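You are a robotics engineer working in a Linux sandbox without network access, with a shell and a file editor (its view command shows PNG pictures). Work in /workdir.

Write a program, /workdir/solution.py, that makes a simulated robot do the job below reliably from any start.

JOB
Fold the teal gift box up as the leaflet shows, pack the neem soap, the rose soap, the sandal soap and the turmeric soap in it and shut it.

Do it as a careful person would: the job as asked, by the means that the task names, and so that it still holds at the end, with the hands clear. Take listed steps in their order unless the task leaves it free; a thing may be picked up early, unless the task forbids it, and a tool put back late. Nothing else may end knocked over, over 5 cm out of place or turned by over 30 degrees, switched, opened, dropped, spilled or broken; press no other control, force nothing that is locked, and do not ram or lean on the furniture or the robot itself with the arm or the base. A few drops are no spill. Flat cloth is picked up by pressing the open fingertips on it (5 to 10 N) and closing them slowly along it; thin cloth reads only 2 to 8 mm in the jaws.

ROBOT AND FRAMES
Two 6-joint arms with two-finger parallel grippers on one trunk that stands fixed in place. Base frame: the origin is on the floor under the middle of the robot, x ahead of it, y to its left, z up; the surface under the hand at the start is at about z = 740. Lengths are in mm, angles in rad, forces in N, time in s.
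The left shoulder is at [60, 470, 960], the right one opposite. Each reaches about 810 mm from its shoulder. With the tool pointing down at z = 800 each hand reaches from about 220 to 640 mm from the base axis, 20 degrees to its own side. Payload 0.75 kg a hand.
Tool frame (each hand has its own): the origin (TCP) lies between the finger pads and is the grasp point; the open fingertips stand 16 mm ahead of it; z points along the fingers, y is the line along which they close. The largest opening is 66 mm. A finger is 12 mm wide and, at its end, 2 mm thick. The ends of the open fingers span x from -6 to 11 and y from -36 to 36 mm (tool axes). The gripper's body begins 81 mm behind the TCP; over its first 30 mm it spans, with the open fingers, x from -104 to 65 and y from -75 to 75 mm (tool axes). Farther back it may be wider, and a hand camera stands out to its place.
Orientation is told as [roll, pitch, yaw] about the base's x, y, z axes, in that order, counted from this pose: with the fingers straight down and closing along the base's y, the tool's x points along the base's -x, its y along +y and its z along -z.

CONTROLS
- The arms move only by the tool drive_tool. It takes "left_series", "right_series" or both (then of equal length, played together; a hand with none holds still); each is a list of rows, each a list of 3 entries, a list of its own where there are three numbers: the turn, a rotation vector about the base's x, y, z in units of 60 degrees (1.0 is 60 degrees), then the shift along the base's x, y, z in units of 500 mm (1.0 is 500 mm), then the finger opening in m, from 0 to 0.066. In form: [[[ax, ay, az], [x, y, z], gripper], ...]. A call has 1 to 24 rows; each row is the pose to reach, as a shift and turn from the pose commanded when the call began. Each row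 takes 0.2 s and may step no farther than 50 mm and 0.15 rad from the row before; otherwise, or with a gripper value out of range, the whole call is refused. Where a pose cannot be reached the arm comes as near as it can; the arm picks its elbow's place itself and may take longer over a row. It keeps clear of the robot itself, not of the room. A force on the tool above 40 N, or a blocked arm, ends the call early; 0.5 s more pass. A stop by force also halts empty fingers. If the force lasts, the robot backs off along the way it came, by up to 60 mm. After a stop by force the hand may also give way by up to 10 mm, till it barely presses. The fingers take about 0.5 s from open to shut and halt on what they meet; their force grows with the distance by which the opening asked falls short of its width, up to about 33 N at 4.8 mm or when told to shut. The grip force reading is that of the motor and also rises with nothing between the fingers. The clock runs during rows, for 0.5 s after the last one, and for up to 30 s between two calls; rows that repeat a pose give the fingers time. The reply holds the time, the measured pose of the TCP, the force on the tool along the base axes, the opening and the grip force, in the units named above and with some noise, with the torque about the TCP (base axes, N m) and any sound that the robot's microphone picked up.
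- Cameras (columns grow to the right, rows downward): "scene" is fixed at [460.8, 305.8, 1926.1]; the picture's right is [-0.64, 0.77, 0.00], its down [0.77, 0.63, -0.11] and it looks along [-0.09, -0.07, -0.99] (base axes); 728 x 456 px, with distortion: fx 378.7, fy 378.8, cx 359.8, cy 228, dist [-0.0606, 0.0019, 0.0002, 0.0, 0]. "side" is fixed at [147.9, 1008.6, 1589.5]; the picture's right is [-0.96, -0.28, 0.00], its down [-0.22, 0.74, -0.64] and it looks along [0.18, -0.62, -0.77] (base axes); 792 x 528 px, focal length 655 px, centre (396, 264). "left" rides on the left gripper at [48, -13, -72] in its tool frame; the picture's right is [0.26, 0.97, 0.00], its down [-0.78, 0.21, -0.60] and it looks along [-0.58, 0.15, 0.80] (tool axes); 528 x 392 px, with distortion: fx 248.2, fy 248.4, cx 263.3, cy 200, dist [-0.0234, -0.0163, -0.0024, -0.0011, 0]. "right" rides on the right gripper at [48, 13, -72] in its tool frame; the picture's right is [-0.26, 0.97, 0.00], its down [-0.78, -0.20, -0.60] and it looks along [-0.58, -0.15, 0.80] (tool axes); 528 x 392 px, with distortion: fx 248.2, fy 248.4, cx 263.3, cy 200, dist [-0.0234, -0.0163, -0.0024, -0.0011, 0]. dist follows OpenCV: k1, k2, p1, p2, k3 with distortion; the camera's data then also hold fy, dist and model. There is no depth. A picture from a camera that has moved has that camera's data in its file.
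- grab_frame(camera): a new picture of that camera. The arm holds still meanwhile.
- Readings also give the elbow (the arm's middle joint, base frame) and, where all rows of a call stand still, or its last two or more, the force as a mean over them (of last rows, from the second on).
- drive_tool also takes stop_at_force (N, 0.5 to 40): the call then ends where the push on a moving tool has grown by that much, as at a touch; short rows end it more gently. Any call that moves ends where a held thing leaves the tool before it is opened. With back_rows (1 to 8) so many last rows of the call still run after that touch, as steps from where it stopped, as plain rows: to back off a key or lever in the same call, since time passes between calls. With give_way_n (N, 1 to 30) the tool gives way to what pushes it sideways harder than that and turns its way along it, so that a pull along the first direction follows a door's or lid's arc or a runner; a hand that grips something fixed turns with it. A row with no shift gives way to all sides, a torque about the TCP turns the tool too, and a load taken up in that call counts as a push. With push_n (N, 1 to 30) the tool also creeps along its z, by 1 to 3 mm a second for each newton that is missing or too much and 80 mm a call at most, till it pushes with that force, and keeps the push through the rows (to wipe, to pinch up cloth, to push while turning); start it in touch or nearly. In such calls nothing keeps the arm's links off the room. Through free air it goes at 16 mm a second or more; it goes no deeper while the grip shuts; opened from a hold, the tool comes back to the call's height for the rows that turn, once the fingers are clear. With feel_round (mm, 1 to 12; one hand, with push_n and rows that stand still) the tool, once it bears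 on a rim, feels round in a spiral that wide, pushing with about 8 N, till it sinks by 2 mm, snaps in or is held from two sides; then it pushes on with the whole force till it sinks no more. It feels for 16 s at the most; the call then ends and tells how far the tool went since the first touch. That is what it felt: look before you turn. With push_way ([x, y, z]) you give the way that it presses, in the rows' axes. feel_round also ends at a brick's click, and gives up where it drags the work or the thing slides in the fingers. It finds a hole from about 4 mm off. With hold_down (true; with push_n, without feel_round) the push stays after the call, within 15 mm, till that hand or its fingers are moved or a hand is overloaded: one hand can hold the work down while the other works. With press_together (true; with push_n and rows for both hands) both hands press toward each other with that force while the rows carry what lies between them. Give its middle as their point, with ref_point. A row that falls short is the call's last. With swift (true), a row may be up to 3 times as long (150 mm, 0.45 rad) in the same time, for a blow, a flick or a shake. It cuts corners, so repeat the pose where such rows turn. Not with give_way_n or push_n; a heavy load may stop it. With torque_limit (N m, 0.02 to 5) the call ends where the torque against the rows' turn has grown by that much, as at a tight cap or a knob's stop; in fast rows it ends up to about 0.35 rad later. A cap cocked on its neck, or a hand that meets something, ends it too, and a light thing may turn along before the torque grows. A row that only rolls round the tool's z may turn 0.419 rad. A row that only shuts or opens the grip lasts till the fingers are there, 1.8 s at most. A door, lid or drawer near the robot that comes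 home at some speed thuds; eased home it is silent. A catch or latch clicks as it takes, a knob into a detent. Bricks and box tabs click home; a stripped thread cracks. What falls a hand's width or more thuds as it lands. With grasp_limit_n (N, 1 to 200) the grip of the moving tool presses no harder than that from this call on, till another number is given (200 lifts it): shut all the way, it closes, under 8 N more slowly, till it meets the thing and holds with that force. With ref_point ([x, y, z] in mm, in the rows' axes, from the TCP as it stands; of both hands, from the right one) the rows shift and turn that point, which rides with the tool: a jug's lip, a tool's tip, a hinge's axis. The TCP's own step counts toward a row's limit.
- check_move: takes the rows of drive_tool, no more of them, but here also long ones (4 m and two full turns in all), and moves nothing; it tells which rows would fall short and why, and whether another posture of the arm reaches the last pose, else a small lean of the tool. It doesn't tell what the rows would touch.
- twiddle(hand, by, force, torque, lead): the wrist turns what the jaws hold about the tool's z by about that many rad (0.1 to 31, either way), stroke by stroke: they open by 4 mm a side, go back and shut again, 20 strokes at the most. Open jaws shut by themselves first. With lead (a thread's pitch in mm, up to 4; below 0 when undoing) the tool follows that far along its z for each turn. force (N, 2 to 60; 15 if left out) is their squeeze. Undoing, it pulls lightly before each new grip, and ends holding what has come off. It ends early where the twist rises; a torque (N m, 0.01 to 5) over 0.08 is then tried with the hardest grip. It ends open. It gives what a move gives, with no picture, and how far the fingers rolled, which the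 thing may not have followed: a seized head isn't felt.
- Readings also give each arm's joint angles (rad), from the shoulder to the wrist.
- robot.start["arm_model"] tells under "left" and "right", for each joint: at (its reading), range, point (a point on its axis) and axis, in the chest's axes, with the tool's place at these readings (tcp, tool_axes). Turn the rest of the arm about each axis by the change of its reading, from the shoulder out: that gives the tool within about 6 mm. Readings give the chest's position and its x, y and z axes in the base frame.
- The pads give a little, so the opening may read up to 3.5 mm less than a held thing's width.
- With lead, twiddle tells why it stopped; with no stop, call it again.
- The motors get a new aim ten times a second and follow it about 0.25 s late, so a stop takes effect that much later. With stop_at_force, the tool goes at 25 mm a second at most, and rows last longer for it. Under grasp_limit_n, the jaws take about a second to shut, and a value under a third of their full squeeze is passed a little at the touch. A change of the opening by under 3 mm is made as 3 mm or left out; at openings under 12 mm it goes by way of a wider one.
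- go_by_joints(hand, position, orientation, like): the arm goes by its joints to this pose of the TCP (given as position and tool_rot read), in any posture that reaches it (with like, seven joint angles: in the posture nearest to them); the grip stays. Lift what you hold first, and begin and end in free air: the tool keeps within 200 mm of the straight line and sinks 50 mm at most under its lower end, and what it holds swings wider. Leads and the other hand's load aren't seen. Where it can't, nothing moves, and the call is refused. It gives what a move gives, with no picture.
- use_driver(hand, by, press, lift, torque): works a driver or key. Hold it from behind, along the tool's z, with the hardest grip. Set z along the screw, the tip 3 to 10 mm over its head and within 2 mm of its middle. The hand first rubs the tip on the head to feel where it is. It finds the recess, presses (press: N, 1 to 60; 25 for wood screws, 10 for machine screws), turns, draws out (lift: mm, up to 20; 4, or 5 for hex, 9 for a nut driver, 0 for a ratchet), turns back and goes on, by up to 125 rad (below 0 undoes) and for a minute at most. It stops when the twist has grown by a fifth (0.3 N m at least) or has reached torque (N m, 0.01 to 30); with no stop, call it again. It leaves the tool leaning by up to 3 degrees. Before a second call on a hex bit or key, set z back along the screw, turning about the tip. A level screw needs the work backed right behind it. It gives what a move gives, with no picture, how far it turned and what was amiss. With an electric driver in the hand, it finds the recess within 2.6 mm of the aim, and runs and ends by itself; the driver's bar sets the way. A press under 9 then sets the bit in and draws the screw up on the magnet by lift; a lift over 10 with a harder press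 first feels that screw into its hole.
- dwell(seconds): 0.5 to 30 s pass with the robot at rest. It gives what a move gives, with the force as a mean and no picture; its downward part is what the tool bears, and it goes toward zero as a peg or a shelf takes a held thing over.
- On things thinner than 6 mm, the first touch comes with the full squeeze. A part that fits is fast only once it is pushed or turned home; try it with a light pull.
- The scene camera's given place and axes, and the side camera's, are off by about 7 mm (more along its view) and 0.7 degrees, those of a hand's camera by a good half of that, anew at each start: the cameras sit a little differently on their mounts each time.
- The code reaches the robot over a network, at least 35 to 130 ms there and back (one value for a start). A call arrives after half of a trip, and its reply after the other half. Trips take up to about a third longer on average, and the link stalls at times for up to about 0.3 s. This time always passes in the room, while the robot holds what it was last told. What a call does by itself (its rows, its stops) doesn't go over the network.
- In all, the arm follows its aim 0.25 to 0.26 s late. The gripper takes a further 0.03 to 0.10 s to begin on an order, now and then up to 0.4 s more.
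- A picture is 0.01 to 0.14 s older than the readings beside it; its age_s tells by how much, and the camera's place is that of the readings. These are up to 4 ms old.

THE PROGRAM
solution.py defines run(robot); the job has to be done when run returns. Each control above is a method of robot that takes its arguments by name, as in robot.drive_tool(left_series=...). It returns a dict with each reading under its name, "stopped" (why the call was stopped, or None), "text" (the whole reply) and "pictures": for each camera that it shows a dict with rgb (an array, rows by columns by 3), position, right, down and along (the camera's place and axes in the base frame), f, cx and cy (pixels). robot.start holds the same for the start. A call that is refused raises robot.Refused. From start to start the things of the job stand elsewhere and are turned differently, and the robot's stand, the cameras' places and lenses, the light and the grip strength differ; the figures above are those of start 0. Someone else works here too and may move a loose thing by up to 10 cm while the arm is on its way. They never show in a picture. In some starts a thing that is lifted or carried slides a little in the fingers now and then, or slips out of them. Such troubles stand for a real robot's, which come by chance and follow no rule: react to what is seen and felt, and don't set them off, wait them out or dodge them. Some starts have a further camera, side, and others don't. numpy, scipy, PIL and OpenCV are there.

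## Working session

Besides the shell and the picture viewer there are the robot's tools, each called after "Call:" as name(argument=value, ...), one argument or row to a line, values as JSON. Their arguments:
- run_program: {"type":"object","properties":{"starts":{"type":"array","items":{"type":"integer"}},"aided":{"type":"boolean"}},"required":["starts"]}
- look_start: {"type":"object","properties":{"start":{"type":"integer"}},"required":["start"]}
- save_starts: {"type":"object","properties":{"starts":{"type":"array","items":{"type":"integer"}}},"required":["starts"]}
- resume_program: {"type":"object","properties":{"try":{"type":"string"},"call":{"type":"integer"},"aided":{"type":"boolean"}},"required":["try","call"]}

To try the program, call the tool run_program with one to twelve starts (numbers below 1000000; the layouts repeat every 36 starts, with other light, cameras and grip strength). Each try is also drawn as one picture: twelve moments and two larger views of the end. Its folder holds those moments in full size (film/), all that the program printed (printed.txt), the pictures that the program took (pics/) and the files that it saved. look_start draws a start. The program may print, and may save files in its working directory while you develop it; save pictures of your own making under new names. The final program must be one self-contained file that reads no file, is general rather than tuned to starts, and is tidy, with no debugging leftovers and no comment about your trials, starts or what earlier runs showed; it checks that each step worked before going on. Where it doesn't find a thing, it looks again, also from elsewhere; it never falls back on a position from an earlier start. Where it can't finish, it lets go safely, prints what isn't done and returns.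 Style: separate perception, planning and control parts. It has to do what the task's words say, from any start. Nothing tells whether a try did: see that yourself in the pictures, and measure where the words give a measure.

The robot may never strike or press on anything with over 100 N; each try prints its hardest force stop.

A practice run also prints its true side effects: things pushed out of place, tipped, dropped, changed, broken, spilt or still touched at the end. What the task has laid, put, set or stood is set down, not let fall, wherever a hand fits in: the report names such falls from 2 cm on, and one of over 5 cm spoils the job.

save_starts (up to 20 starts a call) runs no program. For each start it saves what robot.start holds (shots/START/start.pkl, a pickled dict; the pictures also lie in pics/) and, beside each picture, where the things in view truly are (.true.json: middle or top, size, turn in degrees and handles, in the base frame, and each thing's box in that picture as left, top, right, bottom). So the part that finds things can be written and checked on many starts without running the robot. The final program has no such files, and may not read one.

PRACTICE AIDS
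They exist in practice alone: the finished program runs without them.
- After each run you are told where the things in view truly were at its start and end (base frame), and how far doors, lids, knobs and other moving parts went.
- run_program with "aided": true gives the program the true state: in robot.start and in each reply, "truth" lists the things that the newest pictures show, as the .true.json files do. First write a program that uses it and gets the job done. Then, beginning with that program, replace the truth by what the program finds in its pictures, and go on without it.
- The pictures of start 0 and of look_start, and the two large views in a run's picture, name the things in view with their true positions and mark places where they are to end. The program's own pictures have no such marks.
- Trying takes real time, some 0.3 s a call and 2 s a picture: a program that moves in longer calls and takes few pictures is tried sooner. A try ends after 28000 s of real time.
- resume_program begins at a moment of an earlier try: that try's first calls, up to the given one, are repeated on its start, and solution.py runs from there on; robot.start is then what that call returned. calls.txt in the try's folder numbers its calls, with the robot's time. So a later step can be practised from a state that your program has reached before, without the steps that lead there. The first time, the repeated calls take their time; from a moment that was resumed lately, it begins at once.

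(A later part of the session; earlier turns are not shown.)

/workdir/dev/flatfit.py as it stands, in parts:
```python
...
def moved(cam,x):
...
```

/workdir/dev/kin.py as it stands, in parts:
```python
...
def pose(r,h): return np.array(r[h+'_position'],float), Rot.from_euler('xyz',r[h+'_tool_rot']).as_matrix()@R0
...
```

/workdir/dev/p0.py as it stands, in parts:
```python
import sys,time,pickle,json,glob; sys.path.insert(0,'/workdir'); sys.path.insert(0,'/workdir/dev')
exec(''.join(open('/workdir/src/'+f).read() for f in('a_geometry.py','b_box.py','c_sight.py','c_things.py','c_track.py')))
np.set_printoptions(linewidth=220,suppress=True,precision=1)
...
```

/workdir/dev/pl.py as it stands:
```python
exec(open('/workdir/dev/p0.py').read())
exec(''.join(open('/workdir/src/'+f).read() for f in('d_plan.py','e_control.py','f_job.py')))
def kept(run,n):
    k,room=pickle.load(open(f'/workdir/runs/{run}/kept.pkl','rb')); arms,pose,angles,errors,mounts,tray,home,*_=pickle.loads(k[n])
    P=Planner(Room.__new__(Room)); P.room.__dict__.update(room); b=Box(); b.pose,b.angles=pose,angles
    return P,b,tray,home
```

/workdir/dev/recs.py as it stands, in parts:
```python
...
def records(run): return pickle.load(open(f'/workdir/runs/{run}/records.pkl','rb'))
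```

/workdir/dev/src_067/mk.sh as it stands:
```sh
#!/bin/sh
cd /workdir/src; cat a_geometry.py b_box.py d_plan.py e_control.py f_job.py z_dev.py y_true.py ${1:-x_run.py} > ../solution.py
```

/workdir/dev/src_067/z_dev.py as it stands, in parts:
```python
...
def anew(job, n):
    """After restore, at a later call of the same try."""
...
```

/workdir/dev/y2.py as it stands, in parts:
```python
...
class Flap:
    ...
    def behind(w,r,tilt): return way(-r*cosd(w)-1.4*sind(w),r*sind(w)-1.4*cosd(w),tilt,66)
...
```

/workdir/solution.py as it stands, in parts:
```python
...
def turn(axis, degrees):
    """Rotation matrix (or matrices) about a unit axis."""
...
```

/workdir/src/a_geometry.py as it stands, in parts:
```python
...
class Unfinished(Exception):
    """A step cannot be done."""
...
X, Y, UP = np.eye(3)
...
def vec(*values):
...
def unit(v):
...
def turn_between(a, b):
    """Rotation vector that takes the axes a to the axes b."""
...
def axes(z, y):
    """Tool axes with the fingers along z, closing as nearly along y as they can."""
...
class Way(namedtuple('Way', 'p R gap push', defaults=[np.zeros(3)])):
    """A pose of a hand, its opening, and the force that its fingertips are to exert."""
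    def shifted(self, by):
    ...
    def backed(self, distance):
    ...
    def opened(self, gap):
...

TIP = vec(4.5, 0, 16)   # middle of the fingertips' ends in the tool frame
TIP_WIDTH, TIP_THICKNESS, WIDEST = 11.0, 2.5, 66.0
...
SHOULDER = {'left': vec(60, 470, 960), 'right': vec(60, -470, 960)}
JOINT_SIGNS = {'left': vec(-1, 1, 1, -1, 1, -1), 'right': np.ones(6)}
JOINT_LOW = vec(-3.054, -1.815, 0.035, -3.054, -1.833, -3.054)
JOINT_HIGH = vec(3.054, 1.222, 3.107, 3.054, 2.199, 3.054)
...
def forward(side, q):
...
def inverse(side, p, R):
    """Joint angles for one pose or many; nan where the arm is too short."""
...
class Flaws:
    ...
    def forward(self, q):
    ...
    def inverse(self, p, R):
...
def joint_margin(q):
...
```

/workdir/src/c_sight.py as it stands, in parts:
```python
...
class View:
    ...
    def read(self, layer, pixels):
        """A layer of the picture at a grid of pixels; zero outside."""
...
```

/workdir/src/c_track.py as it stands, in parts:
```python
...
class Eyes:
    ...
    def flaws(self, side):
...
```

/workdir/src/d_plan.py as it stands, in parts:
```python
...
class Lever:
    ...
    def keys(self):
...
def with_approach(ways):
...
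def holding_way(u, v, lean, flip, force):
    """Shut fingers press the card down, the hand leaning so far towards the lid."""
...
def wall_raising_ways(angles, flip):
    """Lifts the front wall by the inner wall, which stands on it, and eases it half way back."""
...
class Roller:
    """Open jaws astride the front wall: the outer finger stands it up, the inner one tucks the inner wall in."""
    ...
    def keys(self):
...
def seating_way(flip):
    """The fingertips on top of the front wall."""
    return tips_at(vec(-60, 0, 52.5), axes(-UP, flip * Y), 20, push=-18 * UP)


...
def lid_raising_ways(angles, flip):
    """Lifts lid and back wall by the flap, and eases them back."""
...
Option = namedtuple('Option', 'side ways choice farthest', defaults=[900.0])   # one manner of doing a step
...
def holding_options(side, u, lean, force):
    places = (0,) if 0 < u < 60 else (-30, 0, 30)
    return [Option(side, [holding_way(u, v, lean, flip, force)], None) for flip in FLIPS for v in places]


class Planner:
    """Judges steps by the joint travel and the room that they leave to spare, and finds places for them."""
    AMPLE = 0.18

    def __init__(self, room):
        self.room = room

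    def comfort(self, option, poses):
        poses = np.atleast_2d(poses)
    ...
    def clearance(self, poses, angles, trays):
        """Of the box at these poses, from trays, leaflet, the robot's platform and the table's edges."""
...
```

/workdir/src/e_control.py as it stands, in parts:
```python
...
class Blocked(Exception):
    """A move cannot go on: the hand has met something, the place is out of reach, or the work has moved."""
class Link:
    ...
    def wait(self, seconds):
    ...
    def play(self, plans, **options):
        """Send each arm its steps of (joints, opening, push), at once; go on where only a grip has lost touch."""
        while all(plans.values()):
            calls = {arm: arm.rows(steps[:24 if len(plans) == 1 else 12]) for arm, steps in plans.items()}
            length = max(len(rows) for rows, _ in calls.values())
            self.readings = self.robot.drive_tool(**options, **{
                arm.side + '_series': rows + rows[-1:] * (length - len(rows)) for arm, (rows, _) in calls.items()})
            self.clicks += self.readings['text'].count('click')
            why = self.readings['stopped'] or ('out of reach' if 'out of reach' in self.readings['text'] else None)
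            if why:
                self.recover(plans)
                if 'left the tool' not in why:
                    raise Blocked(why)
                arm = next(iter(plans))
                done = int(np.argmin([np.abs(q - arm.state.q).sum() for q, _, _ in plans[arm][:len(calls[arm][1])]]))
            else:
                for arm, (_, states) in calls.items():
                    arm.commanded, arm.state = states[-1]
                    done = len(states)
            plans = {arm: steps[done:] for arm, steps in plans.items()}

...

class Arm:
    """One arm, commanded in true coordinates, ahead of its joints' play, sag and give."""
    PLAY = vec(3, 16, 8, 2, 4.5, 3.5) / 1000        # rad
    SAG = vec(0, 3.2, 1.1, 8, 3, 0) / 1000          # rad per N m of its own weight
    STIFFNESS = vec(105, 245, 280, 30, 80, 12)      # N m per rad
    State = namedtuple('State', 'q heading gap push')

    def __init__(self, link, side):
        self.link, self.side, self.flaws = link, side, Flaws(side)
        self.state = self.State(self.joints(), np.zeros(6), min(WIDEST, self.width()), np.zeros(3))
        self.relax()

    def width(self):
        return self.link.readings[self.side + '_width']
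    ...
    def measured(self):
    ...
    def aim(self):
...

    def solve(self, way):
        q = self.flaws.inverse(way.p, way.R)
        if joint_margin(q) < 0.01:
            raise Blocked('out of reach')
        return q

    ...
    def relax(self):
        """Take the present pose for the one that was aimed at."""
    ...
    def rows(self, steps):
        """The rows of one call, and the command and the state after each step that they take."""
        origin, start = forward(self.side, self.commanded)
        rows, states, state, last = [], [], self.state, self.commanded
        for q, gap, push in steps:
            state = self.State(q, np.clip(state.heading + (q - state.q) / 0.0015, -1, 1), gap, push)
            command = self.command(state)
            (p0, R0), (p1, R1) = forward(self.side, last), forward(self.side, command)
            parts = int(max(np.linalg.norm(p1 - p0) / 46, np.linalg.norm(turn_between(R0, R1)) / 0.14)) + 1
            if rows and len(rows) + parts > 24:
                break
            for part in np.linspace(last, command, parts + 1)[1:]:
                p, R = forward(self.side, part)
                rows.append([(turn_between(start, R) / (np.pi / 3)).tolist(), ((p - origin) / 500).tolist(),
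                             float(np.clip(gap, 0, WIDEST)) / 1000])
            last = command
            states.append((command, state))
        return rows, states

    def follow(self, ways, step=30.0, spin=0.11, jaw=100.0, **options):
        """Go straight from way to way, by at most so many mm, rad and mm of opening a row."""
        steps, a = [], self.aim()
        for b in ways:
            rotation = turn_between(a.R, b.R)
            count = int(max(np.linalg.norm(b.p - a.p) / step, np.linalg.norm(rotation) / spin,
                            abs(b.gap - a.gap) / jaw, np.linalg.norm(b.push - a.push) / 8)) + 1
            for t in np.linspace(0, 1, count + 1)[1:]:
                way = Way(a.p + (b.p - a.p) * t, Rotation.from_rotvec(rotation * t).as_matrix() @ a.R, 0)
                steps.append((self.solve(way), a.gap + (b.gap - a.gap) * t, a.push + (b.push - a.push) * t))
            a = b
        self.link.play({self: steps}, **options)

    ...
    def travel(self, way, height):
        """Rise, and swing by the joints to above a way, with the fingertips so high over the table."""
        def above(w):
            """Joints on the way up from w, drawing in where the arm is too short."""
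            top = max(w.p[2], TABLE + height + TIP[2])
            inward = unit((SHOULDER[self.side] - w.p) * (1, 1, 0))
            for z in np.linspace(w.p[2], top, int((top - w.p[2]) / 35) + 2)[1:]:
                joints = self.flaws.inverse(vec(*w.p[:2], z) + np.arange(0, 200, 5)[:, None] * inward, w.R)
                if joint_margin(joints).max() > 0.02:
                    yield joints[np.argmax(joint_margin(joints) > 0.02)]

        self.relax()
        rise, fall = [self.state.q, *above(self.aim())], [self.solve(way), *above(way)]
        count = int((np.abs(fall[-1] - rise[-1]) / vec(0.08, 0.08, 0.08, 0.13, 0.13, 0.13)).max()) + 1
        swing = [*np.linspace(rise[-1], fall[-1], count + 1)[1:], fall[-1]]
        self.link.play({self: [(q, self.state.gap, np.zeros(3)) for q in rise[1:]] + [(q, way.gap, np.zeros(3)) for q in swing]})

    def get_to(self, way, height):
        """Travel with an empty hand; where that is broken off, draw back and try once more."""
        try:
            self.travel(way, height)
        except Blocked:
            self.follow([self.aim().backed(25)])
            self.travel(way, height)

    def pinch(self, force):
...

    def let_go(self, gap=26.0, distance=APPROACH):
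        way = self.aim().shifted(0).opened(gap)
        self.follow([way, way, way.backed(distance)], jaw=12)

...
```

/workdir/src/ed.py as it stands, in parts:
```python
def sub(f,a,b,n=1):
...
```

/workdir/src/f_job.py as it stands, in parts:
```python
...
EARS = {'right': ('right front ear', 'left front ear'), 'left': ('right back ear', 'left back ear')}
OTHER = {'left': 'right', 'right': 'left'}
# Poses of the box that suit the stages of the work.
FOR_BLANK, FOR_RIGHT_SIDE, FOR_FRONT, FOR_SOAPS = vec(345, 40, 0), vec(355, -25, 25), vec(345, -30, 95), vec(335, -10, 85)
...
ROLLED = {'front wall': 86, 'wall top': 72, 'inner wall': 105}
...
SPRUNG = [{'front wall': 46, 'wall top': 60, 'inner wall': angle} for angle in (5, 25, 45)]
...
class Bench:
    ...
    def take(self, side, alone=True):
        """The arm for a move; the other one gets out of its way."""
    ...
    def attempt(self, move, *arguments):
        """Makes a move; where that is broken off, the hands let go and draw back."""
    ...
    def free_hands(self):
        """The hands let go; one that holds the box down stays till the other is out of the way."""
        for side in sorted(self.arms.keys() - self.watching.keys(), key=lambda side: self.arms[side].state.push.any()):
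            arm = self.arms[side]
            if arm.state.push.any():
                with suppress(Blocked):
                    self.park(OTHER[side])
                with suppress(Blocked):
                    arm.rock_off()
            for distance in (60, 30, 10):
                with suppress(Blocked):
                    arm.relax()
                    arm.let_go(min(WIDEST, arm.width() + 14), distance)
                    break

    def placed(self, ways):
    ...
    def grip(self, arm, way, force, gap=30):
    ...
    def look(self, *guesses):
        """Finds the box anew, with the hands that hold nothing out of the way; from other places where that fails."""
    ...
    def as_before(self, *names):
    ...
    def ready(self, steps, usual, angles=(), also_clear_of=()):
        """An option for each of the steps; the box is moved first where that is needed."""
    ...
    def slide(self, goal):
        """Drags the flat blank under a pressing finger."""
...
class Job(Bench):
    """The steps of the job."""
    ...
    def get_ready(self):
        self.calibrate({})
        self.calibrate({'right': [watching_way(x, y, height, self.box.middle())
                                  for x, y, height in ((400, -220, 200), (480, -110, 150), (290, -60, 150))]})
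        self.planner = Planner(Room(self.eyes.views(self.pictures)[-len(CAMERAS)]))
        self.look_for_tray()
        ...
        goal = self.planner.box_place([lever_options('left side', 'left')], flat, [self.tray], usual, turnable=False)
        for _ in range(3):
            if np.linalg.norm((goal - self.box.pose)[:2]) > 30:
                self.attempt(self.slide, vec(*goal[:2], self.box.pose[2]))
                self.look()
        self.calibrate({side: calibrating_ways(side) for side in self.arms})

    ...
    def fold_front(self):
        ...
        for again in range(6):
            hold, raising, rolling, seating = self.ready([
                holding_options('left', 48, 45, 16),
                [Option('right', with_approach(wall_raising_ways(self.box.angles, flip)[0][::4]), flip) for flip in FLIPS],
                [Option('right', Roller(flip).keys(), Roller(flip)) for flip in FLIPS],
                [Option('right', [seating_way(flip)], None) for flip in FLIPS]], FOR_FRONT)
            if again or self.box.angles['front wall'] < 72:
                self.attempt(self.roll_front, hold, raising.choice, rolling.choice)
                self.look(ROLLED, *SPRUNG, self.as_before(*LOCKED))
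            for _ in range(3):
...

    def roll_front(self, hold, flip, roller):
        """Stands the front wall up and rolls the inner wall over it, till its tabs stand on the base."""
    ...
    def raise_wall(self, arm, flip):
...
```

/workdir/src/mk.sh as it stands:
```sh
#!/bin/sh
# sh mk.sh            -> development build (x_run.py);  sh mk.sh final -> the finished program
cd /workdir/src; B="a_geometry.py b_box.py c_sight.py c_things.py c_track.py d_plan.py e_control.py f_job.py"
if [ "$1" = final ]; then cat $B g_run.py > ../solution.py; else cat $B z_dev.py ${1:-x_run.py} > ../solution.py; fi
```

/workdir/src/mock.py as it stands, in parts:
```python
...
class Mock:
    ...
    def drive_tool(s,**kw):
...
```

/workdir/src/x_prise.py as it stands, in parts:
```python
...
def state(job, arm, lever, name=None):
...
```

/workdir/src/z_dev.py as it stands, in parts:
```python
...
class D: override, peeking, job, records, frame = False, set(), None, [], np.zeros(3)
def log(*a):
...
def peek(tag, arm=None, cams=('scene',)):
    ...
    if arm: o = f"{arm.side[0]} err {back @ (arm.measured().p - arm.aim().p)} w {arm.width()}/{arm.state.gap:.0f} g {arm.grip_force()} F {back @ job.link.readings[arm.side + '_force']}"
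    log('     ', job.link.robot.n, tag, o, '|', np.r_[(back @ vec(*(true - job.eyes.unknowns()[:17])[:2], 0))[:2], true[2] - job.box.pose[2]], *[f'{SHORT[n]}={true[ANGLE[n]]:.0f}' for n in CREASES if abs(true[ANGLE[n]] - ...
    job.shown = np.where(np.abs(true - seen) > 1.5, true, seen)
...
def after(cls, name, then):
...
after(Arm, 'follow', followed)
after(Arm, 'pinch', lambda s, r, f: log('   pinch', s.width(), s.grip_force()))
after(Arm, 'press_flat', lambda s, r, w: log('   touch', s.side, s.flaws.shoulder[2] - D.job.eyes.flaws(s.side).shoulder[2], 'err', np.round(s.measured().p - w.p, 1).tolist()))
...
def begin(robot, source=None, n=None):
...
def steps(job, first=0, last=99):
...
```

```bash
cd /workdir/src; cat ed.py x_run.py x_prise.py; cat > /tmp/e1.py <<'EOF'
from ed import sub
f='e_control.py'
sub(f,'''            self.readings = self.robot.drive_tool(**options, **{
                arm.side + '_series': rows + rows[-1:] * (length - len(rows)) for arm, (rows, _) in calls.items()})
''','''            series = {arm.side + '_series': rows + rows[-1:] * (length - len(rows)) for arm, (rows, _) in calls.items()}
            self.readings = self.robot.drive_tool(**options, **series)
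''')
sub(f,'''    def solve(self, way):
        q = self.flaws.inverse(way.p, way.R)
        if joint_margin(q) < 0.01:
''','''    def joints_for(self, p, R, roll):
        """Joints for one pose or many, coming from a roll of the wrist; at the end of its travel the wrist stays behind."""
        q = self.flaws.inverse(p, R)
        q[..., 5] = np.clip(roll + (q[..., 5] - roll + np.pi) % (2 * np.pi) - np.pi, -self.ROLL_END, self.ROLL_END)
        return q

    def solve(self, way, roll=0.0):
        q = self.joints_for(way.p, way.R, roll)
        if joint_margin(q) < 0.01:
''')
sub(f,'''    State = namedtuple(''','''    ROLL_END = JOINT_HIGH[5] - 0.05
    State = namedtuple(''')
sub(f,'''            (p0, R0), (p1, R1) = forward(self.side, last), forward(self.side, command)
            parts = int(max(np.linalg.norm(p1 - p0) / 46, np.linalg.norm(turn_between(R0, R1)) / 0.14)) + 1
            if rows and len(rows) + parts > 24:
                break
            for part in np.linspace(last, command, parts + 1)[1:]:
                p, R = forward(self.side, part)
                rows.append([(turn_between(start, R) / (np.pi / 3)).tolist(), ((p - origin) / 500).tolist(),
                             float(np.clip(gap, 0, WIDEST)) / 1000])
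''','''            parts = ways_between(*(Way(*forward(self.side, joints), gap) for joints in (last, command)), 46, 0.14)
            if rows and len(rows) + len(parts) > 24:
                break
            rows += [[(turn_between(start, way.R) / (np.pi / 3)).tolist(), ((way.p - origin) / 500).tolist(),
                      float(np.clip(gap, 0, WIDEST)) / 1000] for way in parts]
''')
sub(f,'''        steps, a = [], self.aim()
        for b in ways:
            rotation = turn_between(a.R, b.R)
            count = int(max(np.linalg.norm(b.p - a.p) / step, np.linalg.norm(rotation) / spin,
                            abs(b.gap - a.gap) / jaw, np.linalg.norm(b.push - a.push) / 8)) + 1
            for t in np.linspace(0, 1, count + 1)[1:]:
                way = Way(a.p + (b.p - a.p) * t, Rotation.from_rotvec(rotation * t).as_matrix() @ a.R, 0)
                steps.append((self.solve(way), a.gap + (b.gap - a.gap) * t, a.push + (b.push - a.push) * t))
            a = b
''','''        steps, q = [], self.state.q
        for a, b in zip([self.aim(), *ways], ways):
            for way in ways_between(a, b, step, spin, jaw):
                q = self.solve(way, q[5])
                steps.append((q, way.gap, way.push))
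''')
sub(f,'''        def above(w):
            """Joints on the way up from w, drawing in where the arm is too short."""
''','''        def going_up(w, q):
            """Joints on the way up from w, drawing in where the arm is too short."""
            yield q
''')
sub(f,'''self.flaws.inverse(vec(*w.p[:2], z) + np.arange(0, 200, 5)[:, None] * inward, w.R)''','''self.joints_for(vec(*w.p[:2], z) + np.arange(0, 200, 5)[:, None] * inward, w.R, q[5])''')
sub(f,'''[self.state.q, *above(self.aim())], [self.solve(way), *above(way)]''','''list(going_up(self.aim(), self.state.q)), list(going_up(way, self.solve(way)))''')
sub(f,'''            self.follow([self.aim().backed(25)])
            self.travel(way, height)
''','''            self.draw_back(self.state.gap, 25)
            self.travel(way, height)

    def draw_back(self, gap, distance):
        """Lets go and retreats: along the fingers if the arm can, else upwards, else up and away from the trunk."""
        for direction in (-self.aim().R[:, 2], UP, unit(UP + X)):
            with suppress(Blocked):
                self.relax()
                way = self.aim().opened(gap)
                return self.follow([way, way, way.shifted(direction * distance)], jaw=12)
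''')
f='a_geometry.py'
sub(f,'''TIP = vec(4.5, 0, 16) ''','''def ways_between(a, b, step, spin, jaw=100.0):
    """From one way straight to another, by at most so many mm, rad and mm of opening (and 8 N) at a time."""
    rotation = turn_between(a.R, b.R)
    count = int(max(np.linalg.norm(b.p - a.p) / step, np.linalg.norm(rotation) / spin,
                    abs(b.gap - a.gap) / jaw, np.linalg.norm(b.push - a.push) / 8)) + 1
    return [Way(a.p + (b.p - a.p) * t, Rotation.from_rotvec(rotation * t).as_matrix() @ a.R,
                a.gap + (b.gap - a.gap) * t, a.push + (b.push - a.push) * t) for t in np.linspace(0, 1, count + 1)[1:]]


TIP = vec(4.5, 0, 16) ''')
f='f_job.py'
sub(f,'''            for distance in (60, 30, 10):
                with suppress(Blocked):
                    arm.relax()
                    arm.let_go(min(WIDEST, arm.width() + 14), distance)
                    break
''','''            arm.draw_back(min(WIDEST, arm.width() + 14), 60)
''')
EOF
python3 /tmp/e1.py; grep -n "play(" *.py
```

```text
def sub(f,a,b,n=1):
    f='/workdir/src/'+f; s=open(f).read(); assert s.count(a)>=1,(f,a); assert n==0 or s.count(a)==1,('many',f,a); open(f,'w').write(s.replace(a,b))
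def run(robot):
    D.peeking = {'roll_front', 'lock_front', 'close_lid', 'tuck_flap'}
    steps(begin(robot), 0, 99)
def tips(job, arm, lever):
    m = arm.measured(); back = turn(UP, -job.box.pose[2]); out = []
    for s in (-1, 1):
        p = m.p + m.R @ (TIP + vec(0, s * lever.flip * (m.gap / 2 + 1.2), 0)); l = back @ (p - place(job.box.pose, 0 * X))
        out += [(l - lever.hinge) @ lever.outward, l[2]]
    return out
def state(job, arm, lever, name=None):
    a = ''
    if name:
        th = {}
        for p in job.eyes.shoot('scene'): th.update(p.truth)
        a = f" A{th[NAMES[name]]['now']:.0f}" if NAMES[name] in th else ' A?'
    hx, hz, tx, tz = tips(job, arm, lever)
    return f'[h{hx:.1f},{hz:.1f} t{tz:.1f} w{arm.width():.1f} g{arm.grip_force():.0f}{a}]'
def trial(job, name, along, tilt, force, bias):
    lever = Lever(name, along, 1); arm = job.take('left'); behind = lever.close; span = lever.depth + behind; o = f'{tilt} {force} {bias} '
    job.land(arm, lever.way(behind, 0, span + 4))
    arm.follow(job.placed([lever.way(behind, tilt, span + 4)] * 2 + [lever.way(behind, tilt, span).opened(span - 10)] * 4), grasp_limit_n=force); o += state(job, arm, lever)
    ways = job.placed([w._replace(push=w.push + lever.outward * bias) for w in lever.prising(behind, tilt, arm.width())])
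    cuts = (0, 4, 5, 6, 7)
    for a, b in zip(cuts, cuts[1:]):
        arm.follow(ways[a:b]); o += f' {b}' + state(job, arm, lever, name) + str(np.int32(turn(UP, -job.box.pose[2]) @ job.link.readings['left_force'])[0])
        if arm.width() < arm.state.gap + 1 and arm.grip_force() < 1.5: break
    log(o)
    job.leave(arm, lever, behind, 5 + 3 * (b - 4))
    job.look(job.as_before(name))
def run(robot):
    job = begin(robot, '085_start19', 677)
    for tilt, force, bias in [(-2.8, 11, 4), (-3.4, 7, 0), (-2.8, 16, 0), (-2.2, 7, -4), (-2.8, 7, -4), (-2.8, 11, -4), (-2.8, 11, -8), (-2.8, 16, -8), (-2.2, 7, 0)]:
        with suppress(Blocked): trial(job, 'flap', 40, tilt, force, bias)
        if job.box.angles['flap'] > 9: break
e_control.py:21:    def play(self, plans, **options):
e_control.py:137:        self.link.play({self: steps}, **options)
e_control.py:162:        self.link.play({self: [(q, self.state.gap, np.zeros(3)) for q in rise[1:]] + [(q, way.gap, np.zeros(3)) for q in swing]})Traceback (most recent call last):
  File "/tmp/e1.py", line 1, in <module>
    from ed import sub
ModuleNotFoundError: No module named 'ed'
```

```bash
cd /workdir/src; PYTHONPATH=. python3 /tmp/e1.py; cat > /tmp/e2.py <<'EOF'
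from ed import sub
import re
f='e_control.py'
s=open(f).read()
a=s.index('    def play(self, plans'); b=s.index('class Arm:')
s=s[:a]+'''    def play(self, arm, steps, **options):
        """Sends an arm its steps of (joints, opening, push); goes on where only a grip has lost touch."""
        while steps:
            rows, states = arm.rows(steps)
            try:
                self.readings = self.robot.drive_tool(**options, **{arm.side + '_series': rows})
            except self.robot.Refused as why:
                raise Blocked(why) from why
            self.clicks += self.readings['text'].count('click')
            why = self.readings['stopped'] or ('out of reach' if 'out of reach' in self.readings['text'] else None)
            if why:
                self.recover(arm)
                if 'left the tool' not in why:
                    raise Blocked(why)
                done = int(np.argmin([np.abs(q - arm.state.q).sum() for q, _, _ in steps[:len(states)]]))
            else:
                done, (arm.commanded, arm.state) = len(states), states[-1]
            steps = steps[done:]

    def recover(self, moved):
        """A stop ends the commands of both arms, so a hand that was holding the box down presses anew."""
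        moved.state = moved.state._replace(gap=min(WIDEST, moved.width()))
        moved.relax()
        if self.readings['stopped']:
            other = self.arms[OTHER[moved.side]]
            push = other.state.push
            other.relax()
            if push.any():
                other.follow([other.aim()._replace(push=push)])


'''+s[b:]
s=s.replace("self.link.play({self: steps}, **options)","self.link.play(self, steps, **options)")
s=s.replace("self.link.play({self: [(q, self.state.gap, np.zeros(3)) for q in rise[1:]] + [(q, way.gap, np.zeros(3)) for q in swing]})","self.link.play(self, [(q, self.state.gap, np.zeros(3)) for q in rise[1:]] + [(q, way.gap, np.zeros(3)) for q in swing])")
open(f,'w').write(s)
sub('f_job.py',"OTHER = {'left': 'right', 'right': 'left'}\n","")
sub('a_geometry.py',"JOINT_SIGNS = {","OTHER = {'left': 'right', 'right': 'left'}\nJOINT_SIGNS = {")
# holder: the way out counts too
sub('d_plan.py',"""    return [Option(side, [holding_way(u, v, lean, flip, force)], None) for flip in FLIPS for v in places]
""","""    return [Option(side, [holding_way(u, v, lean, flip, force), holding_way(u, v, min(lean, 25), flip, 0).shifted(UP * 70)], None)
            for flip in FLIPS for v in places]
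""")
sub('f_job.py',"""            hold, raising, rolling, seating = self.ready([
                holding_options('left', 48, 45, 16),
                [Option('right', with_approach(wall_raising_ways(self.box.angles, flip)[0][::4]), flip) for flip in FLIPS],
""","""            lying = {**self.box.angles, 'front wall': min(self.box.angles['front wall'], 15)}
            hold, raising, rolling, seating = self.ready([
                holding_options('left', 48, 45, 16),
                [Option('right', with_approach(wall_raising_ways(lying, flip)[0][::4]), flip) for flip in FLIPS],
""")
EOF
PYTHONPATH=. python3 /tmp/e2.py; cat > /tmp/t1.py <<'EOF'
exec(open('/workdir/dev/pl.py').read())
np.set_printoptions(precision=2,suppress=True,linewidth=200)
for run,n in (('089_start10',389),('089_start10',435),('089_start7',410),('089_start33',394),('089_start0',397),('089_start19',429)):
    P,b,tray,home=kept(run,n)
    lying={**b.angles,'front wall':min(b.angles['front wall'],15)}
    steps=[holding_options('left', 48, 45, 16),
                [Option('right', with_approach(wall_raising_ways(lying, flip)[0][::4]), flip) for flip in FLIPS],
                [Option('right', Roller(flip).keys(), Roller(flip)) for flip in FLIPS],
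                [Option('right', [seating_way(flip)], None) for flip in FLIPS]]
    print(run,n,b.pose,[np.array([P.comfort(o,b.pose)[0] for o in s]) for s in steps],P.clearance(b.pose,b.angles,[tray]))
    steps=[holding_options('left', 185, 20, 9),holding_options('right', -145, -25, 9)]
    print('   ',[np.array([P.comfort(o,b.pose)[0] for o in s]) for s in steps])
EOF
python3 /tmp/t1.py
```

```text
089_start10 389 [341.16 -56.5   95.28] [array([ 0.19, -1.  ]), array([ 0.36, -1.  ]), array([-1.  ,  0.39]), array([0.65, 0.67])] [32.73]
    [array([0.24, 0.18, 0.13, 0.22, 0.16, 0.11]), array([ 0.36,  0.31,  0.25, -0.02, -0.01,  0.  ])]
089_start10 435 [341.41 -52.84  95.9 ] [array([ 0.19, -1.  ]), array([0.38, 0.38]), array([-1. ,  0.4]), array([0.64, 0.66])] [46.68]
    [array([0.23, 0.17, 0.12, 0.21, 0.15, 0.1 ]), array([ 0.37,  0.31,  0.26, -0.03, -0.01,  0.  ])]
089_start7 410 [342.63 -54.94  96.21] [array([ 0.18, -1.  ]), array([0.25, 0.27]), array([-1.  ,  0.41]), array([0.64, 0.66])] [51.34]
    [array([0.23, 0.17, 0.12, 0.21, 0.15, 0.1 ]), array([ 0.38,  0.32,  0.27, -0.02, -0.  ,  0.01])]
089_start33 394 [340.61 -49.92  95.2 ] [array([ 0.2, -1. ]), array([0.48, 0.4 ]), array([-1.  ,  0.39]), array([0.64, 0.65])] [48.57]
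    [array([0.23, 0.18, 0.12, 0.22, 0.16, 0.11]), array([ 0.36,  0.3 ,  0.25, -0.04, -0.03, -0.02])]
089_start0 397 [339.76 -57.98  95.34] [array([ 0.19, -1.  ]), array([-1., -1.]), array([-1.  ,  0.39]), array([0.66, 0.67])] [51.66]
    [array([0.24, 0.18, 0.12, 0.22, 0.16, 0.11]), array([ 0.36,  0.3 ,  0.25, -0.02, -0.  ,  0.01])]
089_start19 429 [344.66 -33.51  98.24] [array([ 0.19, -1.  ]), array([-1., -1.]), array([-1.  ,  0.43]), array([0.59, 0.61])] [51.62]
    [array([0.19, 0.13, 0.08, 0.17, 0.11, 0.06]), array([ 0.41,  0.35,  0.3 , -0.05, -0.04, -0.02])]
```

```bash
cd /workdir/src; cat > /tmp/e3.py <<'EOF'
from ed import sub
f='f_job.py'
s=open(f).read()
a=s.index('            lying = {**self.box.angles'); b=s.index("                self.look(ROLLED, *SPRUNG")
s=s[:a]+'''            is_lying = self.box.angles['front wall'] < 16
            hold, rolling, seating, *raising = self.ready(front_steps(self.box.angles)[:3 + is_lying], FOR_FRONT)
            if again or self.box.angles['front wall'] < 72:
                self.attempt(self.roll_front, hold, rolling.choice, raising)
'''+s[b:]
open(f,'w').write(s)
sub(f,'''    def roll_front(self, hold, flip, roller):''','''    def roll_front(self, hold, roller, raising):''')
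sub(f,'''        for _ in range(3):
            if self.box.angles['front wall'] < 16:
                self.raise_wall(self.take('right', alone=False), flip)
''','''        for option in raising * 3:
            if self.box.angles['front wall'] < 16:
                self.raise_wall(self.take('right', alone=False), option.choice)
''')
sub(f,'''        arm.relax()
        arm.follow([arm.aim().shifted(turn(UP, self.box.pose[2]) @ X * -4).opened(0)] * 3)
        arm.relax()
        arm.let_go(max(30, arm.width() + 14), 80)
''','''        arm.relax()
        for pull in (4, 14):   # where the tabs scrape hard on the base, the arm helps the inner finger
            if arm.width() > 15:
                arm.follow([arm.aim().shifted(turn(UP, self.box.pose[2]) @ X * -pull).opened(0)] * 3)
        arm.follow([arm.measured().opened(0)])
        arm.slide_down(10)
        arm.let_go(max(30, arm.width() + 14), 80)
''')
sub(f,'''        arm.relax()
        down = arm.aim()._replace(gap=0, push=-15 * UP)
        arm.follow([down])
        arm.follow([down] * 3, grasp_limit_n=8)
        arm.relax()
''','''        arm.slide_down(15)
''')
sub('e_control.py','''    def let_go(self''','''    def slide_down(self, force):
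        """Bears down on what is pinched, and eases the grip till the fingers slide."""
        self.relax()
        down = self.aim()._replace(gap=0, push=-force * UP)
        self.follow([down])
        self.follow([down] * 3, grasp_limit_n=8)
        self.relax()

    def let_go(self''')
sub('d_plan.py','''class Planner:''','''def front_steps(angles):
    """The options for holding the box down, rolling the front wall, pressing it home and, before all that, raising it."""
    return [holding_options('left', 48, 45, 16),
            [Option('right', Roller(flip).keys(), Roller(flip)) for flip in FLIPS],
            [Option('right', [seating_way(flip)], None) for flip in FLIPS],
            [Option('right', with_approach(wall_raising_ways(angles, flip)[0][::4]), flip) for flip in FLIPS]]


class Planner:''')
sub('z_dev.py','''after(Arm, 'pinch',''','''after(Arm, 'slide_down', lambda s, r, f: D.peeking and peek('slid', s))
after(Arm, 'pinch',''')
sub('z_dev.py',"""    log('     ', job.link.robot.n, tag, o, '|',""","""    if th.get('teal gift box', {}).get('tilt', 0) > 0.8: o += f" TILT {th['teal gift box']['tilt']}"
    log('     ', job.link.robot.n, tag, o, '|',""")
EOF
PYTHONPATH=. python3 /tmp/e3.py; cat > x_roll.py <<'EOF'
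def run(robot):
    D.peeking = {'roll_front', 'lock_front'}
    job = begin(robot, '089_start10', 389)
    steps(job, 3, 4)
EOF
sh mk.sh x_roll.py; python3 -c "import ast;ast.parse(open('/workdir/solution.py').read())"; python3 - <<'EOF'
import pickle
exec(open('/workdir/dev/recs.py').read())
m,r=records('089_start19'); print(r[-8]['th']['teal gift box'])
EOF
cat mock.py | head -80
```

```text
{'name': 'teal gift box', 'centre': [351.0, 4.0, 741.0], 'size': [203.0, 133.0, 3.0], 'yaw': 8.0, 'tilt': 0, 'foot_top_z': [740.0, 743.0]}
import os,sys,pickle,json,glob,runpy,numpy as np
sys.path.insert(0,'/workdir/dev')
import kin as K
from scipy.spatial.transform import Rotation as Rot
class Mock:
    class Refused(Exception): pass
    def __init__(s,n):
        s.start=pickle.load(open(f'/workdir/shots/{n}/start.pkl','rb')); s.th={}
        for f in glob.glob(f'/workdir/shots/{n}/pics/*.true.json'):
            for t in json.load(open(f))['things']: s.th[t['name']]=t
        s.r=dict(s.start); s.r['text']=''; s.t=0; s.calls=0; s.q={h:K.joints(s.r,h) for h in K.SH}; s.first=True; s.gap=99
    def put(s,h,q):
        s.q[h]=q; p,R=K.fk(h,q); s.r[h+'_position']=p; s.r[h+'_tool_rot']=Rot.from_matrix(R@K.R0).as_euler('xyz'); s.r[h+'_joint angles']=np.insert(q*K.SG[h],2,0)
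    def hull(s,h):
        grid=lambda xs,ys,zs:np.array([[x,y,z] for x in np.linspace(*xs) for y in np.linspace(*ys) for z in np.linspace(*zs)])
        if not hasattr(s,'H'): s.H=np.r_[grid((-37,25,4),(-75,75,9),(-72,-103,3)),grid((40,62,2),(-28,28,4),(-73,-93,2)),grid((-114,-40,5),(-22,22,3),(-96,-145,4)),grid((-35,35,4),(-40,40,4),(-103,-230,7)),grid((-15,15,2),(-40,40,3),(16,-60,4))]
        p,R=K.fk(h,s.q[h]); return p+s.H@R.T
    def drive_tool(s,**kw):
        from scipy.spatial import cKDTree
        for h in K.SH:
            ser=kw.get(h+'_series')
            if not ser: continue
            assert len(ser)<=24
            p0,R0=K.fk(h,s.q[h]); lp,lR=p0,R0; o='left' if h=='right' else 'right'; T=cKDTree(s.hull(o)); worst=[99,99]
            for a,d,g in ser:
                p=p0+np.array(d)*500; R=Rot.from_rotvec(np.array(a)*np.pi/3).as_matrix()@R0
                assert np.linalg.norm(p-lp)<50 and Rot.from_matrix(R@lR.T).magnitude()<0.15 and 0<=g<=0.066,(p-lp,Rot.from_matrix(R@lR.T).magnitude(),g)
                q=K.ik(h,p,R,s.q[h])
                if K.margin(q)<0: print('MOCK out of reach',h,p,q); continue
                s.put(h,q); lp,lR=p,R; s.r[h+'_width']=max(g*1000,55) if kw.get('grasp_limit_n')==11 else max(g*1000,39) if getattr(s,'doing',0)=='carry_soap' else max(g*1000,2); P=s.hull(h)
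                worst=np.minimum(worst,[T.query(P,distance_upper_bound=60)[0].min(),np.maximum(P[:,0]-183,P[:,2]-830).min()])
                if h=='right':
                    pts=s.G['chain'](h,q)[2]; A=np.linspace(pts[2],pts[3],8); A=A[A[:,1]<s.edge-20]; s.head=max(s.head,A[:,2].max(initial=0))
                s.bent=min(s.bent,(round(q[2]-.196,2),getattr(s,'doing','')))
            if worst[0]<18 or worst[1]<4: print('MOCK close',getattr(s,'doing',0),h,np.round(p),np.round(worst))
            n=len(ser)
        s.t+=0.5+0.2*n; s.calls+=1; s.r['time']=s.t; return dict(s.r)
    def dwell(s,seconds): assert 0.5<=seconds<=30; s.t+=seconds; return dict(s.r)
    def grab_frame(s,camera): return {'pictures':s.r['pictures'],'truth':[],'text':''}
def dry(n,verbose):
    m=Mock(n); G={}; exec(open('/workdir/solution.py').read(),G); Eyes,Job=G['Eyes'],G['Job']; place,vec=G['place'],G['vec']; th=m.th; J=[]; said=[]; m.G=G; m.head=0; m.bent=(9,''); m.edge=G['Room'](G['View'](G['Picture']('scene',m.start['pictures']['scene']),np.zeros(6))).right
    b=th['teal gift box']; so=[v['centre'] for k,v in th.items() if k.endswith(' soap')]; t=th.get('guest soap tray',{'centre':np.mean(so,0),'yaw':45})
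    S=dict(tray=np.array([*t['centre'][:2],t['yaw']%180],float),first=True,packed={}); scene=G['Picture']('scene',m.start['pictures']['scene'])
    Eyes.shoot=lambda s,*c:[scene]*len(c)
    def cal(s,p,search=False):
        if S['first']: s.box.pose=vec(*b['centre'][:2],b['yaw']+90.); S['first']=False
        return True
    def loc(s,p,g):
        s.box.angles.update({k:min(v,88) if 'side' in k else v for k,v in g[0].items()}); return True
    Eyes.calibrate,Eyes.locate,Eyes.box_is_in_place=cal,loc,lambda s,p:True
    G['find_tray']=lambda v:(S['tray'].copy(),1)
    G['find_soap']=lambda v,name,fl:(S['packed'].get(name,np.r_[place(S['tray'],vec(*[(42,52),(-42,52),(42,-52),(-42,-52)][list(G['SOAP_HUES']).index(name)],0))[:2],S['tray'][2]+90]),np.ones(1))
    def wrap(name,then):
        f=getattr(Job,name)
        def w(s,*a):
            m.doing=name
            try: f(s,*a)
            except G['Blocked'] as e: print('MOCK blocked',name,e,s.box.pose); raise
            then(s,*a)
        setattr(Job,name,w)
    def tray(s,stops): S['tray']=stops[-1]; said.append('T%d,%d'%tuple(stops[-1][:2]))
    def soap(s,name,soap,down,off): S['packed'][name]=np.r_[place(s.box.pose,down.p-vec(0,off,0)+down.R@G['TIP'])[:2],s.box.pose[2]+90]
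    def click(s,*a): s.link.clicks+=2
    wrap('slide_tray',tray); wrap('carry_soap',soap); wrap('lock_front',click)
    for k in('slide','carry','push_box'): wrap(k,lambda s,g,k=k:said.append(k[0]+'%d,%d,%d'%tuple(s.box.pose)))
    def creased(s,arm,lever,angle,goal=None,pull=None):
        goal=goal if pull is None else None
        name=[n for n in G['CREASES'] if np.allclose(G['Lever'](n,0,1).outward,lever.outward) and abs(G['Lever'](n,0,1).depth-lever.depth)<.01 and abs((G['Lever'](n,0,1).hinge-lever.hinge)@lever.outward)<.1][0]
        s.box.angles['wall top' if name=='inner wall' else name]=22 if goal is None else 40 if angle<30 else 0.56*goal; said.append('P' if goal is None else 'B')
    wrap('prise',creased); wrap('bend',creased)
    for k in('turn_ears','roll_front','close_lid'): wrap(k,lambda s,*a,k=k:said.append(k[0].upper()))
    G['Arm'].press_flat=G['Arm'].press
    G['print']=lambda *a:said.append(' '.join(a)[:60] if 'Not' in a[0] else 'ok')
    G['run'](m); print(n,m.calls,round(m.t),'head',round(m.head),*m.bent,*said)
if __name__=='__main__':
    os.chdir('/tmp')
    for n in sys.argv[1:]: dry(int(n),0)
```

Call:
resume_program(
  try="089_start10",
  call=389,
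  aided=true,
)

```text
start 10: the program ran to its end; ended at 940 s after 74 calls; force stops 1, the hardest at 42 N; side effects: soap dish was pushed out of place; picture: runs/090_start10/film.png
truly, at the start (base frame, mm): teal gift box middle [274.0, 34.0, 741.0], turned -83.0 degrees; neem soap middle [314.0, -264.0, 754.0], turned 48.0 degrees; teal gift box inside top [275.0, 34.0, 743.0], turned -83.0 degrees; rose soap middle [373.0, -323.0, 754.0], turned 43.0 degrees; sandal soap middle [387.0, -190.0, 754.0], turned 41.0 degrees; turmeric soap middle [446.0, -249.0, 754.0], turned 47.0 degrees; teal gift box back wall middle [364.0, 46.0, 741.0], turned to -0.0 degrees (shut 90.0, open 0.0); teal gift box right side middle [289.0, -91.0, 741.0], turned to 0.0 degrees (shut 90.0, open 0.0); teal gift box right back ear middle [379.0, -79.0, 741.0], turned to 0.0 degrees (shut 90.0, open 0.0); teal gift box front wall middle [183.0, 23.0, 741.0], turned to -0.0 degrees (shut 90.0, open 0.0); teal gift box right front ear middle [198.0, -102.0, 741.0], turned to -0.0 degrees (shut 90.0, open 0.0); teal gift box wall top middle [156.0, 19.0, 741.0], turned to -0.0 degrees (shut 90.0, open 0.0); teal gift box lid middle [448.0, 56.0, 741.0], turned to -0.0 degrees (shut 90.0, open 0.0); teal gift box left side middle [258.0, 159.0, 741.0], turned to 0.0 degrees (shut 90.0, open 0.0); teal gift box inner wall middle [130.0, 16.0, 741.0], turned to -0.0 degrees (shut 90.0, open 0.0); teal gift box right lid wing middle [466.0, -57.0, 741.0], turned to 0.0 degrees (shut 90.0, open 0.0)
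truly, at the end (base frame, mm): teal gift box middle [347.0, -63.0, 742.0], turned 4.0 degrees; neem soap middle [362.0, -382.0, 754.0], turned 49.0 degrees; teal gift box inside top [347.0, -62.0, 743.0], turned 4.0 degrees; rose soap middle [422.0, -441.0, 754.0], turned 44.0 degrees; sandal soap middle [435.0, -308.0, 754.0], turned 42.0 degrees; turmeric soap middle [494.0, -367.0, 754.0], turned 48.0 degrees; guest soap tray middle [428.0, -374.0, 747.0], turned -44.0 degrees; teal gift box wall top middle [351.0, -127.0, 790.0], turned to 85.7 degrees (shut 90.0, open 0.0); teal gift box right front ear middle [424.0, -121.0, 766.0], turned to 89.6 degrees (shut 90.0, open 0.0); teal gift box front wall middle [352.0, -130.0, 766.0], turned to 89.4 degrees (shut 90.0, open 0.0); teal gift box inner wall middle [351.0, -123.0, 766.0], turned to 93.4 degrees (shut 90.0, open 0.0); teal gift box right side middle [448.0, -56.0, 766.0], turned to 89.0 degrees (shut 90.0, open 0.0); teal gift box lid flap middle [327.0, 193.0, 742.0], turned to 0.2 degrees (shut 90.0, open 0.0); teal gift box left side middle [245.0, -71.0, 766.0], turned to 89.0 degrees (shut 90.0, open 0.0); teal gift box right back ear middle [417.0, 7.0, 766.0], turned to 85.6 degrees (shut 90.0, open 0.0); box leaflet middle [630.0, 512.0, 873.0], turned -80.0 degrees
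truly, parts that move: teal gift box back wall turns from 90 (shut) to 0 (open) degrees: -0 at the start, -1.8 to 1.6 on the way, -0.1 at the end; teal gift box right side turns from 90 (shut) to 0 (open) degrees: 0 at the start, 0 to 143.2 on the way, 89 at the end; teal gift box right back ear turns from 90 (shut) to 0 (open) degrees: 0 at the start, -15.9 to 149 on the way, 85.6 at the end; teal gift box front wall turns from 90 (shut) to 0 (open) degrees: -0 at the start, -3 to 90.5 on the way, 89.4 at the end; teal gift box right front ear turns from 90 (shut) to 0 (open) degrees: -0 at the start, -15.8 to 148.8 on the way, 89.6 at the end; teal gift box wall top turns from 90 (shut) to 0 (open) degrees: -0 at the start, -0.1 to 108.5 on the way, 85.7 at the end; teal gift box lid turns from 90 (shut) to 0 (open) degrees: -0 at the start, -0.1 to 2 on the way, 0 at the end; teal gift box left side turns from 90 (shut) to 0 (open) degrees: 0 at the start, 0 to 141.6 on the way, 89 at the end
DONE 463 939.0
```

```bash
cd /workdir; cut -c1-220 runs/090_start10/log.txt
```

```text
== locking the front wall
  roll_front
   touch left -0.7 err [1.0, -1.2, 0.5]
  raise_wall
   pinch 2.0 24.9
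407 t852 look [344 -58  95] e [-0.8  0.7  0.2] 182/6  fw=25(25) 1.1s
      414 L1766 r err [-4. -1. -5.] w 66.0/66 g 0.0 F [ 4. -9. -7.] | [-2. -1. -0.] fw=90 wt=60 lfe=95 lbe=86 rs=83 rfe=96 rbe=86
      421 L1767 r err [ 1. -2.  4.] w 27.5/29 g 3.6 F [-15.  11.   1.] TILT 2 | [-1. -1. -0.] wt=98 iw=57 bw=2 lfe=90 rs=90 rfe=90
      424 L1768 r err [ 3. -2.  9.] w 32.2/33 g 4.4 F [-11.   6.  11.] | [-1. -1. -0.] iw=53
      427 L1772 r err [ 2. -1. -0.] w 25.2/0 g 22.5 F [ 10. -12.   1.] | [ 0. -2. -0.] wt=92 iw=66 bw=0
      430 L1772 r err [6. 2. 1.] w 9.8/0 g 25.0 F [12. -7. -1.] | [-2.  0. -1.] wt=70 iw=110 rs=88
      433 L1773 r err [ 0. -0. -0.] w 9.5/0 g 24.5 F [ 10. -12.   3.] | [-2.  0. -1.]
      436 slid r err [0. 0. 0.] w 10.0/0 g 8.8 F [-2. -2.  6.] | [-2.  0. -1.] wt=73 iw=107
  !! 437 ['r']  ['heard: click, click'] [-1 -1 -8]
444 t902 look [341 -58  94] e [-2.   1.6  0.3] 430/1  fw=84(90) wt=74(80) iw=89(98) ls=90(89) lfe=83(90) rs=89(89) rfe=82(90) 3.8s
  lock_front
   pinch 8.5 24.3
      452 slid r err [0. 0. 0.] w 9.0/0 g 6.7 F [ 7. -6. 11.] | [-2. -1.  0.] wt=81 iw=99 ls=89
463 t939 look [340 -59  94] e [-2.4  1.   0.3] 382/0  fw=83(89) wt=84(86) iw=84(93) rfe=82(90) 2.8s
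```

```bash
cd /workdir/src; python3 - <<'EOF'
from ed import sub
sub('d_plan.py',"axes(-UP, flip * Y), 20, push=-18 * UP)","axes(-UP, flip * Y), 20, push=-22 * UP)")
EOF
cat > x_lid.py <<'EOF'
def raise_lid(self, arm, flip):
    up, back = lid_raising_ways(self.box.angles, flip)
    self.grip(arm, up[0], 20); peek('grip', arm, ('scene', 'left', 'right'))
    for a, b in ((1, 3), (3, 5), (5, 7), (7, 9), (9, 11)):
        arm.follow(self.placed(up[a:b]), step=20); peek(f'up{b}', arm, ('scene', 'left', 'right')); peek('   holder', self.arms['right'])
    self.link.wait(3)
    arm.follow(self.placed(back), step=20); peek('back', arm, ('scene', 'left', 'right'))
    arm.let_go(40)
    self.look({'back wall': 28, **self.as_before('lid', 'flap')})
    raise Unfinished('enough')
Job.raise_lid = raise_lid
def run(robot):
    job = begin(robot, '089_start19', 646)
    steps(job, 6, 7)
EOF
sh mk.sh x_lid.py
```

```text
(no output)
```

Call:
resume_program(
  try="089_start19",
  call=646,
  aided=true,
)

```text
start 19: the program ran to its end; ended at 1367 s after 47 calls; force stops 1, the hardest at 40 N; side effects: soap dish was pushed out of place; gift box roll is still touched; picture: runs/091_start19/film.png
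truly, at the start (base frame, mm): teal gift box middle [275.0, 112.0, 741.0], turned -120.0 degrees; neem soap middle [422.0, -205.0, 754.0], turned -65.0 degrees; teal gift box inside top [276.0, 111.0, 743.0], turned -120.0 degrees; rose soap middle [344.0, -236.0, 754.0], turned -70.0 degrees; sandal soap middle [461.0, -301.0, 754.0], turned -72.0 degrees; turmeric soap middle [383.0, -332.0, 754.0], turned -66.0 degrees; teal gift box back wall middle [353.0, 66.0, 741.0], turned to -0.0 degrees (shut 90.0, open 0.0); teal gift box lid middle [427.0, 23.0, 741.0], turned to -0.0 degrees (shut 90.0, open 0.0); teal gift box right back ear middle [290.0, -42.0, 741.0], turned to 0.0 degrees (shut 90.0, open 0.0); teal gift box left back ear middle [416.0, 175.0, 741.0], turned to 0.0 degrees (shut 90.0, open 0.0); teal gift box right lid wing middle [372.0, -78.0, 741.0], turned to 0.0 degrees (shut 90.0, open 0.0); teal gift box left lid wing middle [488.0, 121.0, 741.0], turned to 0.0 degrees (shut 90.0, open 0.0); teal gift box right side middle [212.0, 3.0, 741.0], turned to 0.0 degrees (shut 90.0, open 0.0); teal gift box left side middle [338.0, 220.0, 741.0], turned to 0.0 degrees (shut 90.0, open 0.0); teal gift box lid flap middle [497.0, -18.0, 741.0], turned to 0.0 degrees (shut 90.0, open 0.0); teal gift box front wall middle [197.0, 158.0, 741.0], turned to -0.0 degrees (shut 90.0, open 0.0)
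truly, at the end (base frame, mm): teal gift box middle [350.0, 4.0, 741.0], turned 8.0 degrees; neem soap middle [312.0, -21.0, 753.0], turned 7.0 degrees; teal gift box inside top [350.0, 6.0, 743.0], turned 8.0 degrees; rose soap middle [393.0, -8.0, 753.0], turned 8.0 degrees; sandal soap middle [307.0, 31.0, 753.0], turned -173.0 degrees; turmeric soap middle [386.0, 43.0, 753.0], turned -172.0 degrees; teal gift box wall top middle [359.0, -59.0, 790.0], turned to 88.7 degrees (shut 90.0, open 0.0); teal gift box front wall middle [360.0, -62.0, 766.0], turned to 89.4 degrees (shut 90.0, open 0.0); teal gift box inner wall middle [359.0, -55.0, 766.0], turned to 90.5 degrees (shut 90.0, open 0.0); teal gift box left front ear middle [287.0, -69.0, 766.0], turned to 89.6 degrees (shut 90.0, open 0.0); teal gift box right side middle [451.0, 19.0, 766.0], turned to 89.2 degrees (shut 90.0, open 0.0); teal gift box left side middle [249.0, -11.0, 766.0], turned to 89.2 degrees (shut 90.0, open 0.0); teal gift box left back ear middle [266.0, 57.0, 766.0], turned to 86.1 degrees (shut 90.0, open 0.0); teal gift box right back ear middle [414.0, 82.0, 766.0], turned to 80.7 degrees (shut 90.0, open 0.0); teal gift box back wall middle [337.0, 92.0, 750.0], turned to 19.6 degrees (shut 90.0, open 0.0); teal gift box lid middle [326.0, 165.0, 792.0], turned to 14.6 degrees (shut 90.0, open 0.0)
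truly, parts that move: teal gift box back wall turns from 90 (shut) to 0 (open) degrees: -0 at the start, -2.7 to 19.6 on the way, 19.6 at the end; teal gift box lid turns from 90 (shut) to 0 (open) degrees: -0 at the start, -0.2 to 35.8 on the way, 14.6 at the end; teal gift box right back ear turns from 90 (shut) to 0 (open) degrees: 0 at the start, -25.1 to 145.3 on the way, 80.7 at the end; teal gift box left back ear turns from 90 (shut) to 0 (open) degrees: 0 at the start, -27.3 to 152.4 on the way, 86.1 at the end; teal gift box right lid wing turns from 90 (shut) to 0 (open) degrees: 0 at the start, 0 to 155.6 on the way, 89.3 at the end; teal gift box left lid wing turns from 90 (shut) to 0 (open) degrees: 0 at the start, 0 to 86.9 on the way, 49.5 at the end; teal gift box right side turns from 90 (shut) to 0 (open) degrees: 0 at the start, 0 to 145.2 on the way, 89.2 at the end; teal gift box left side turns from 90 (shut) to 0 (open) degrees: 0 at the start, 0 to 146 on the way, 89.2 at the end
UNFINISHED shutting the lid enough
```

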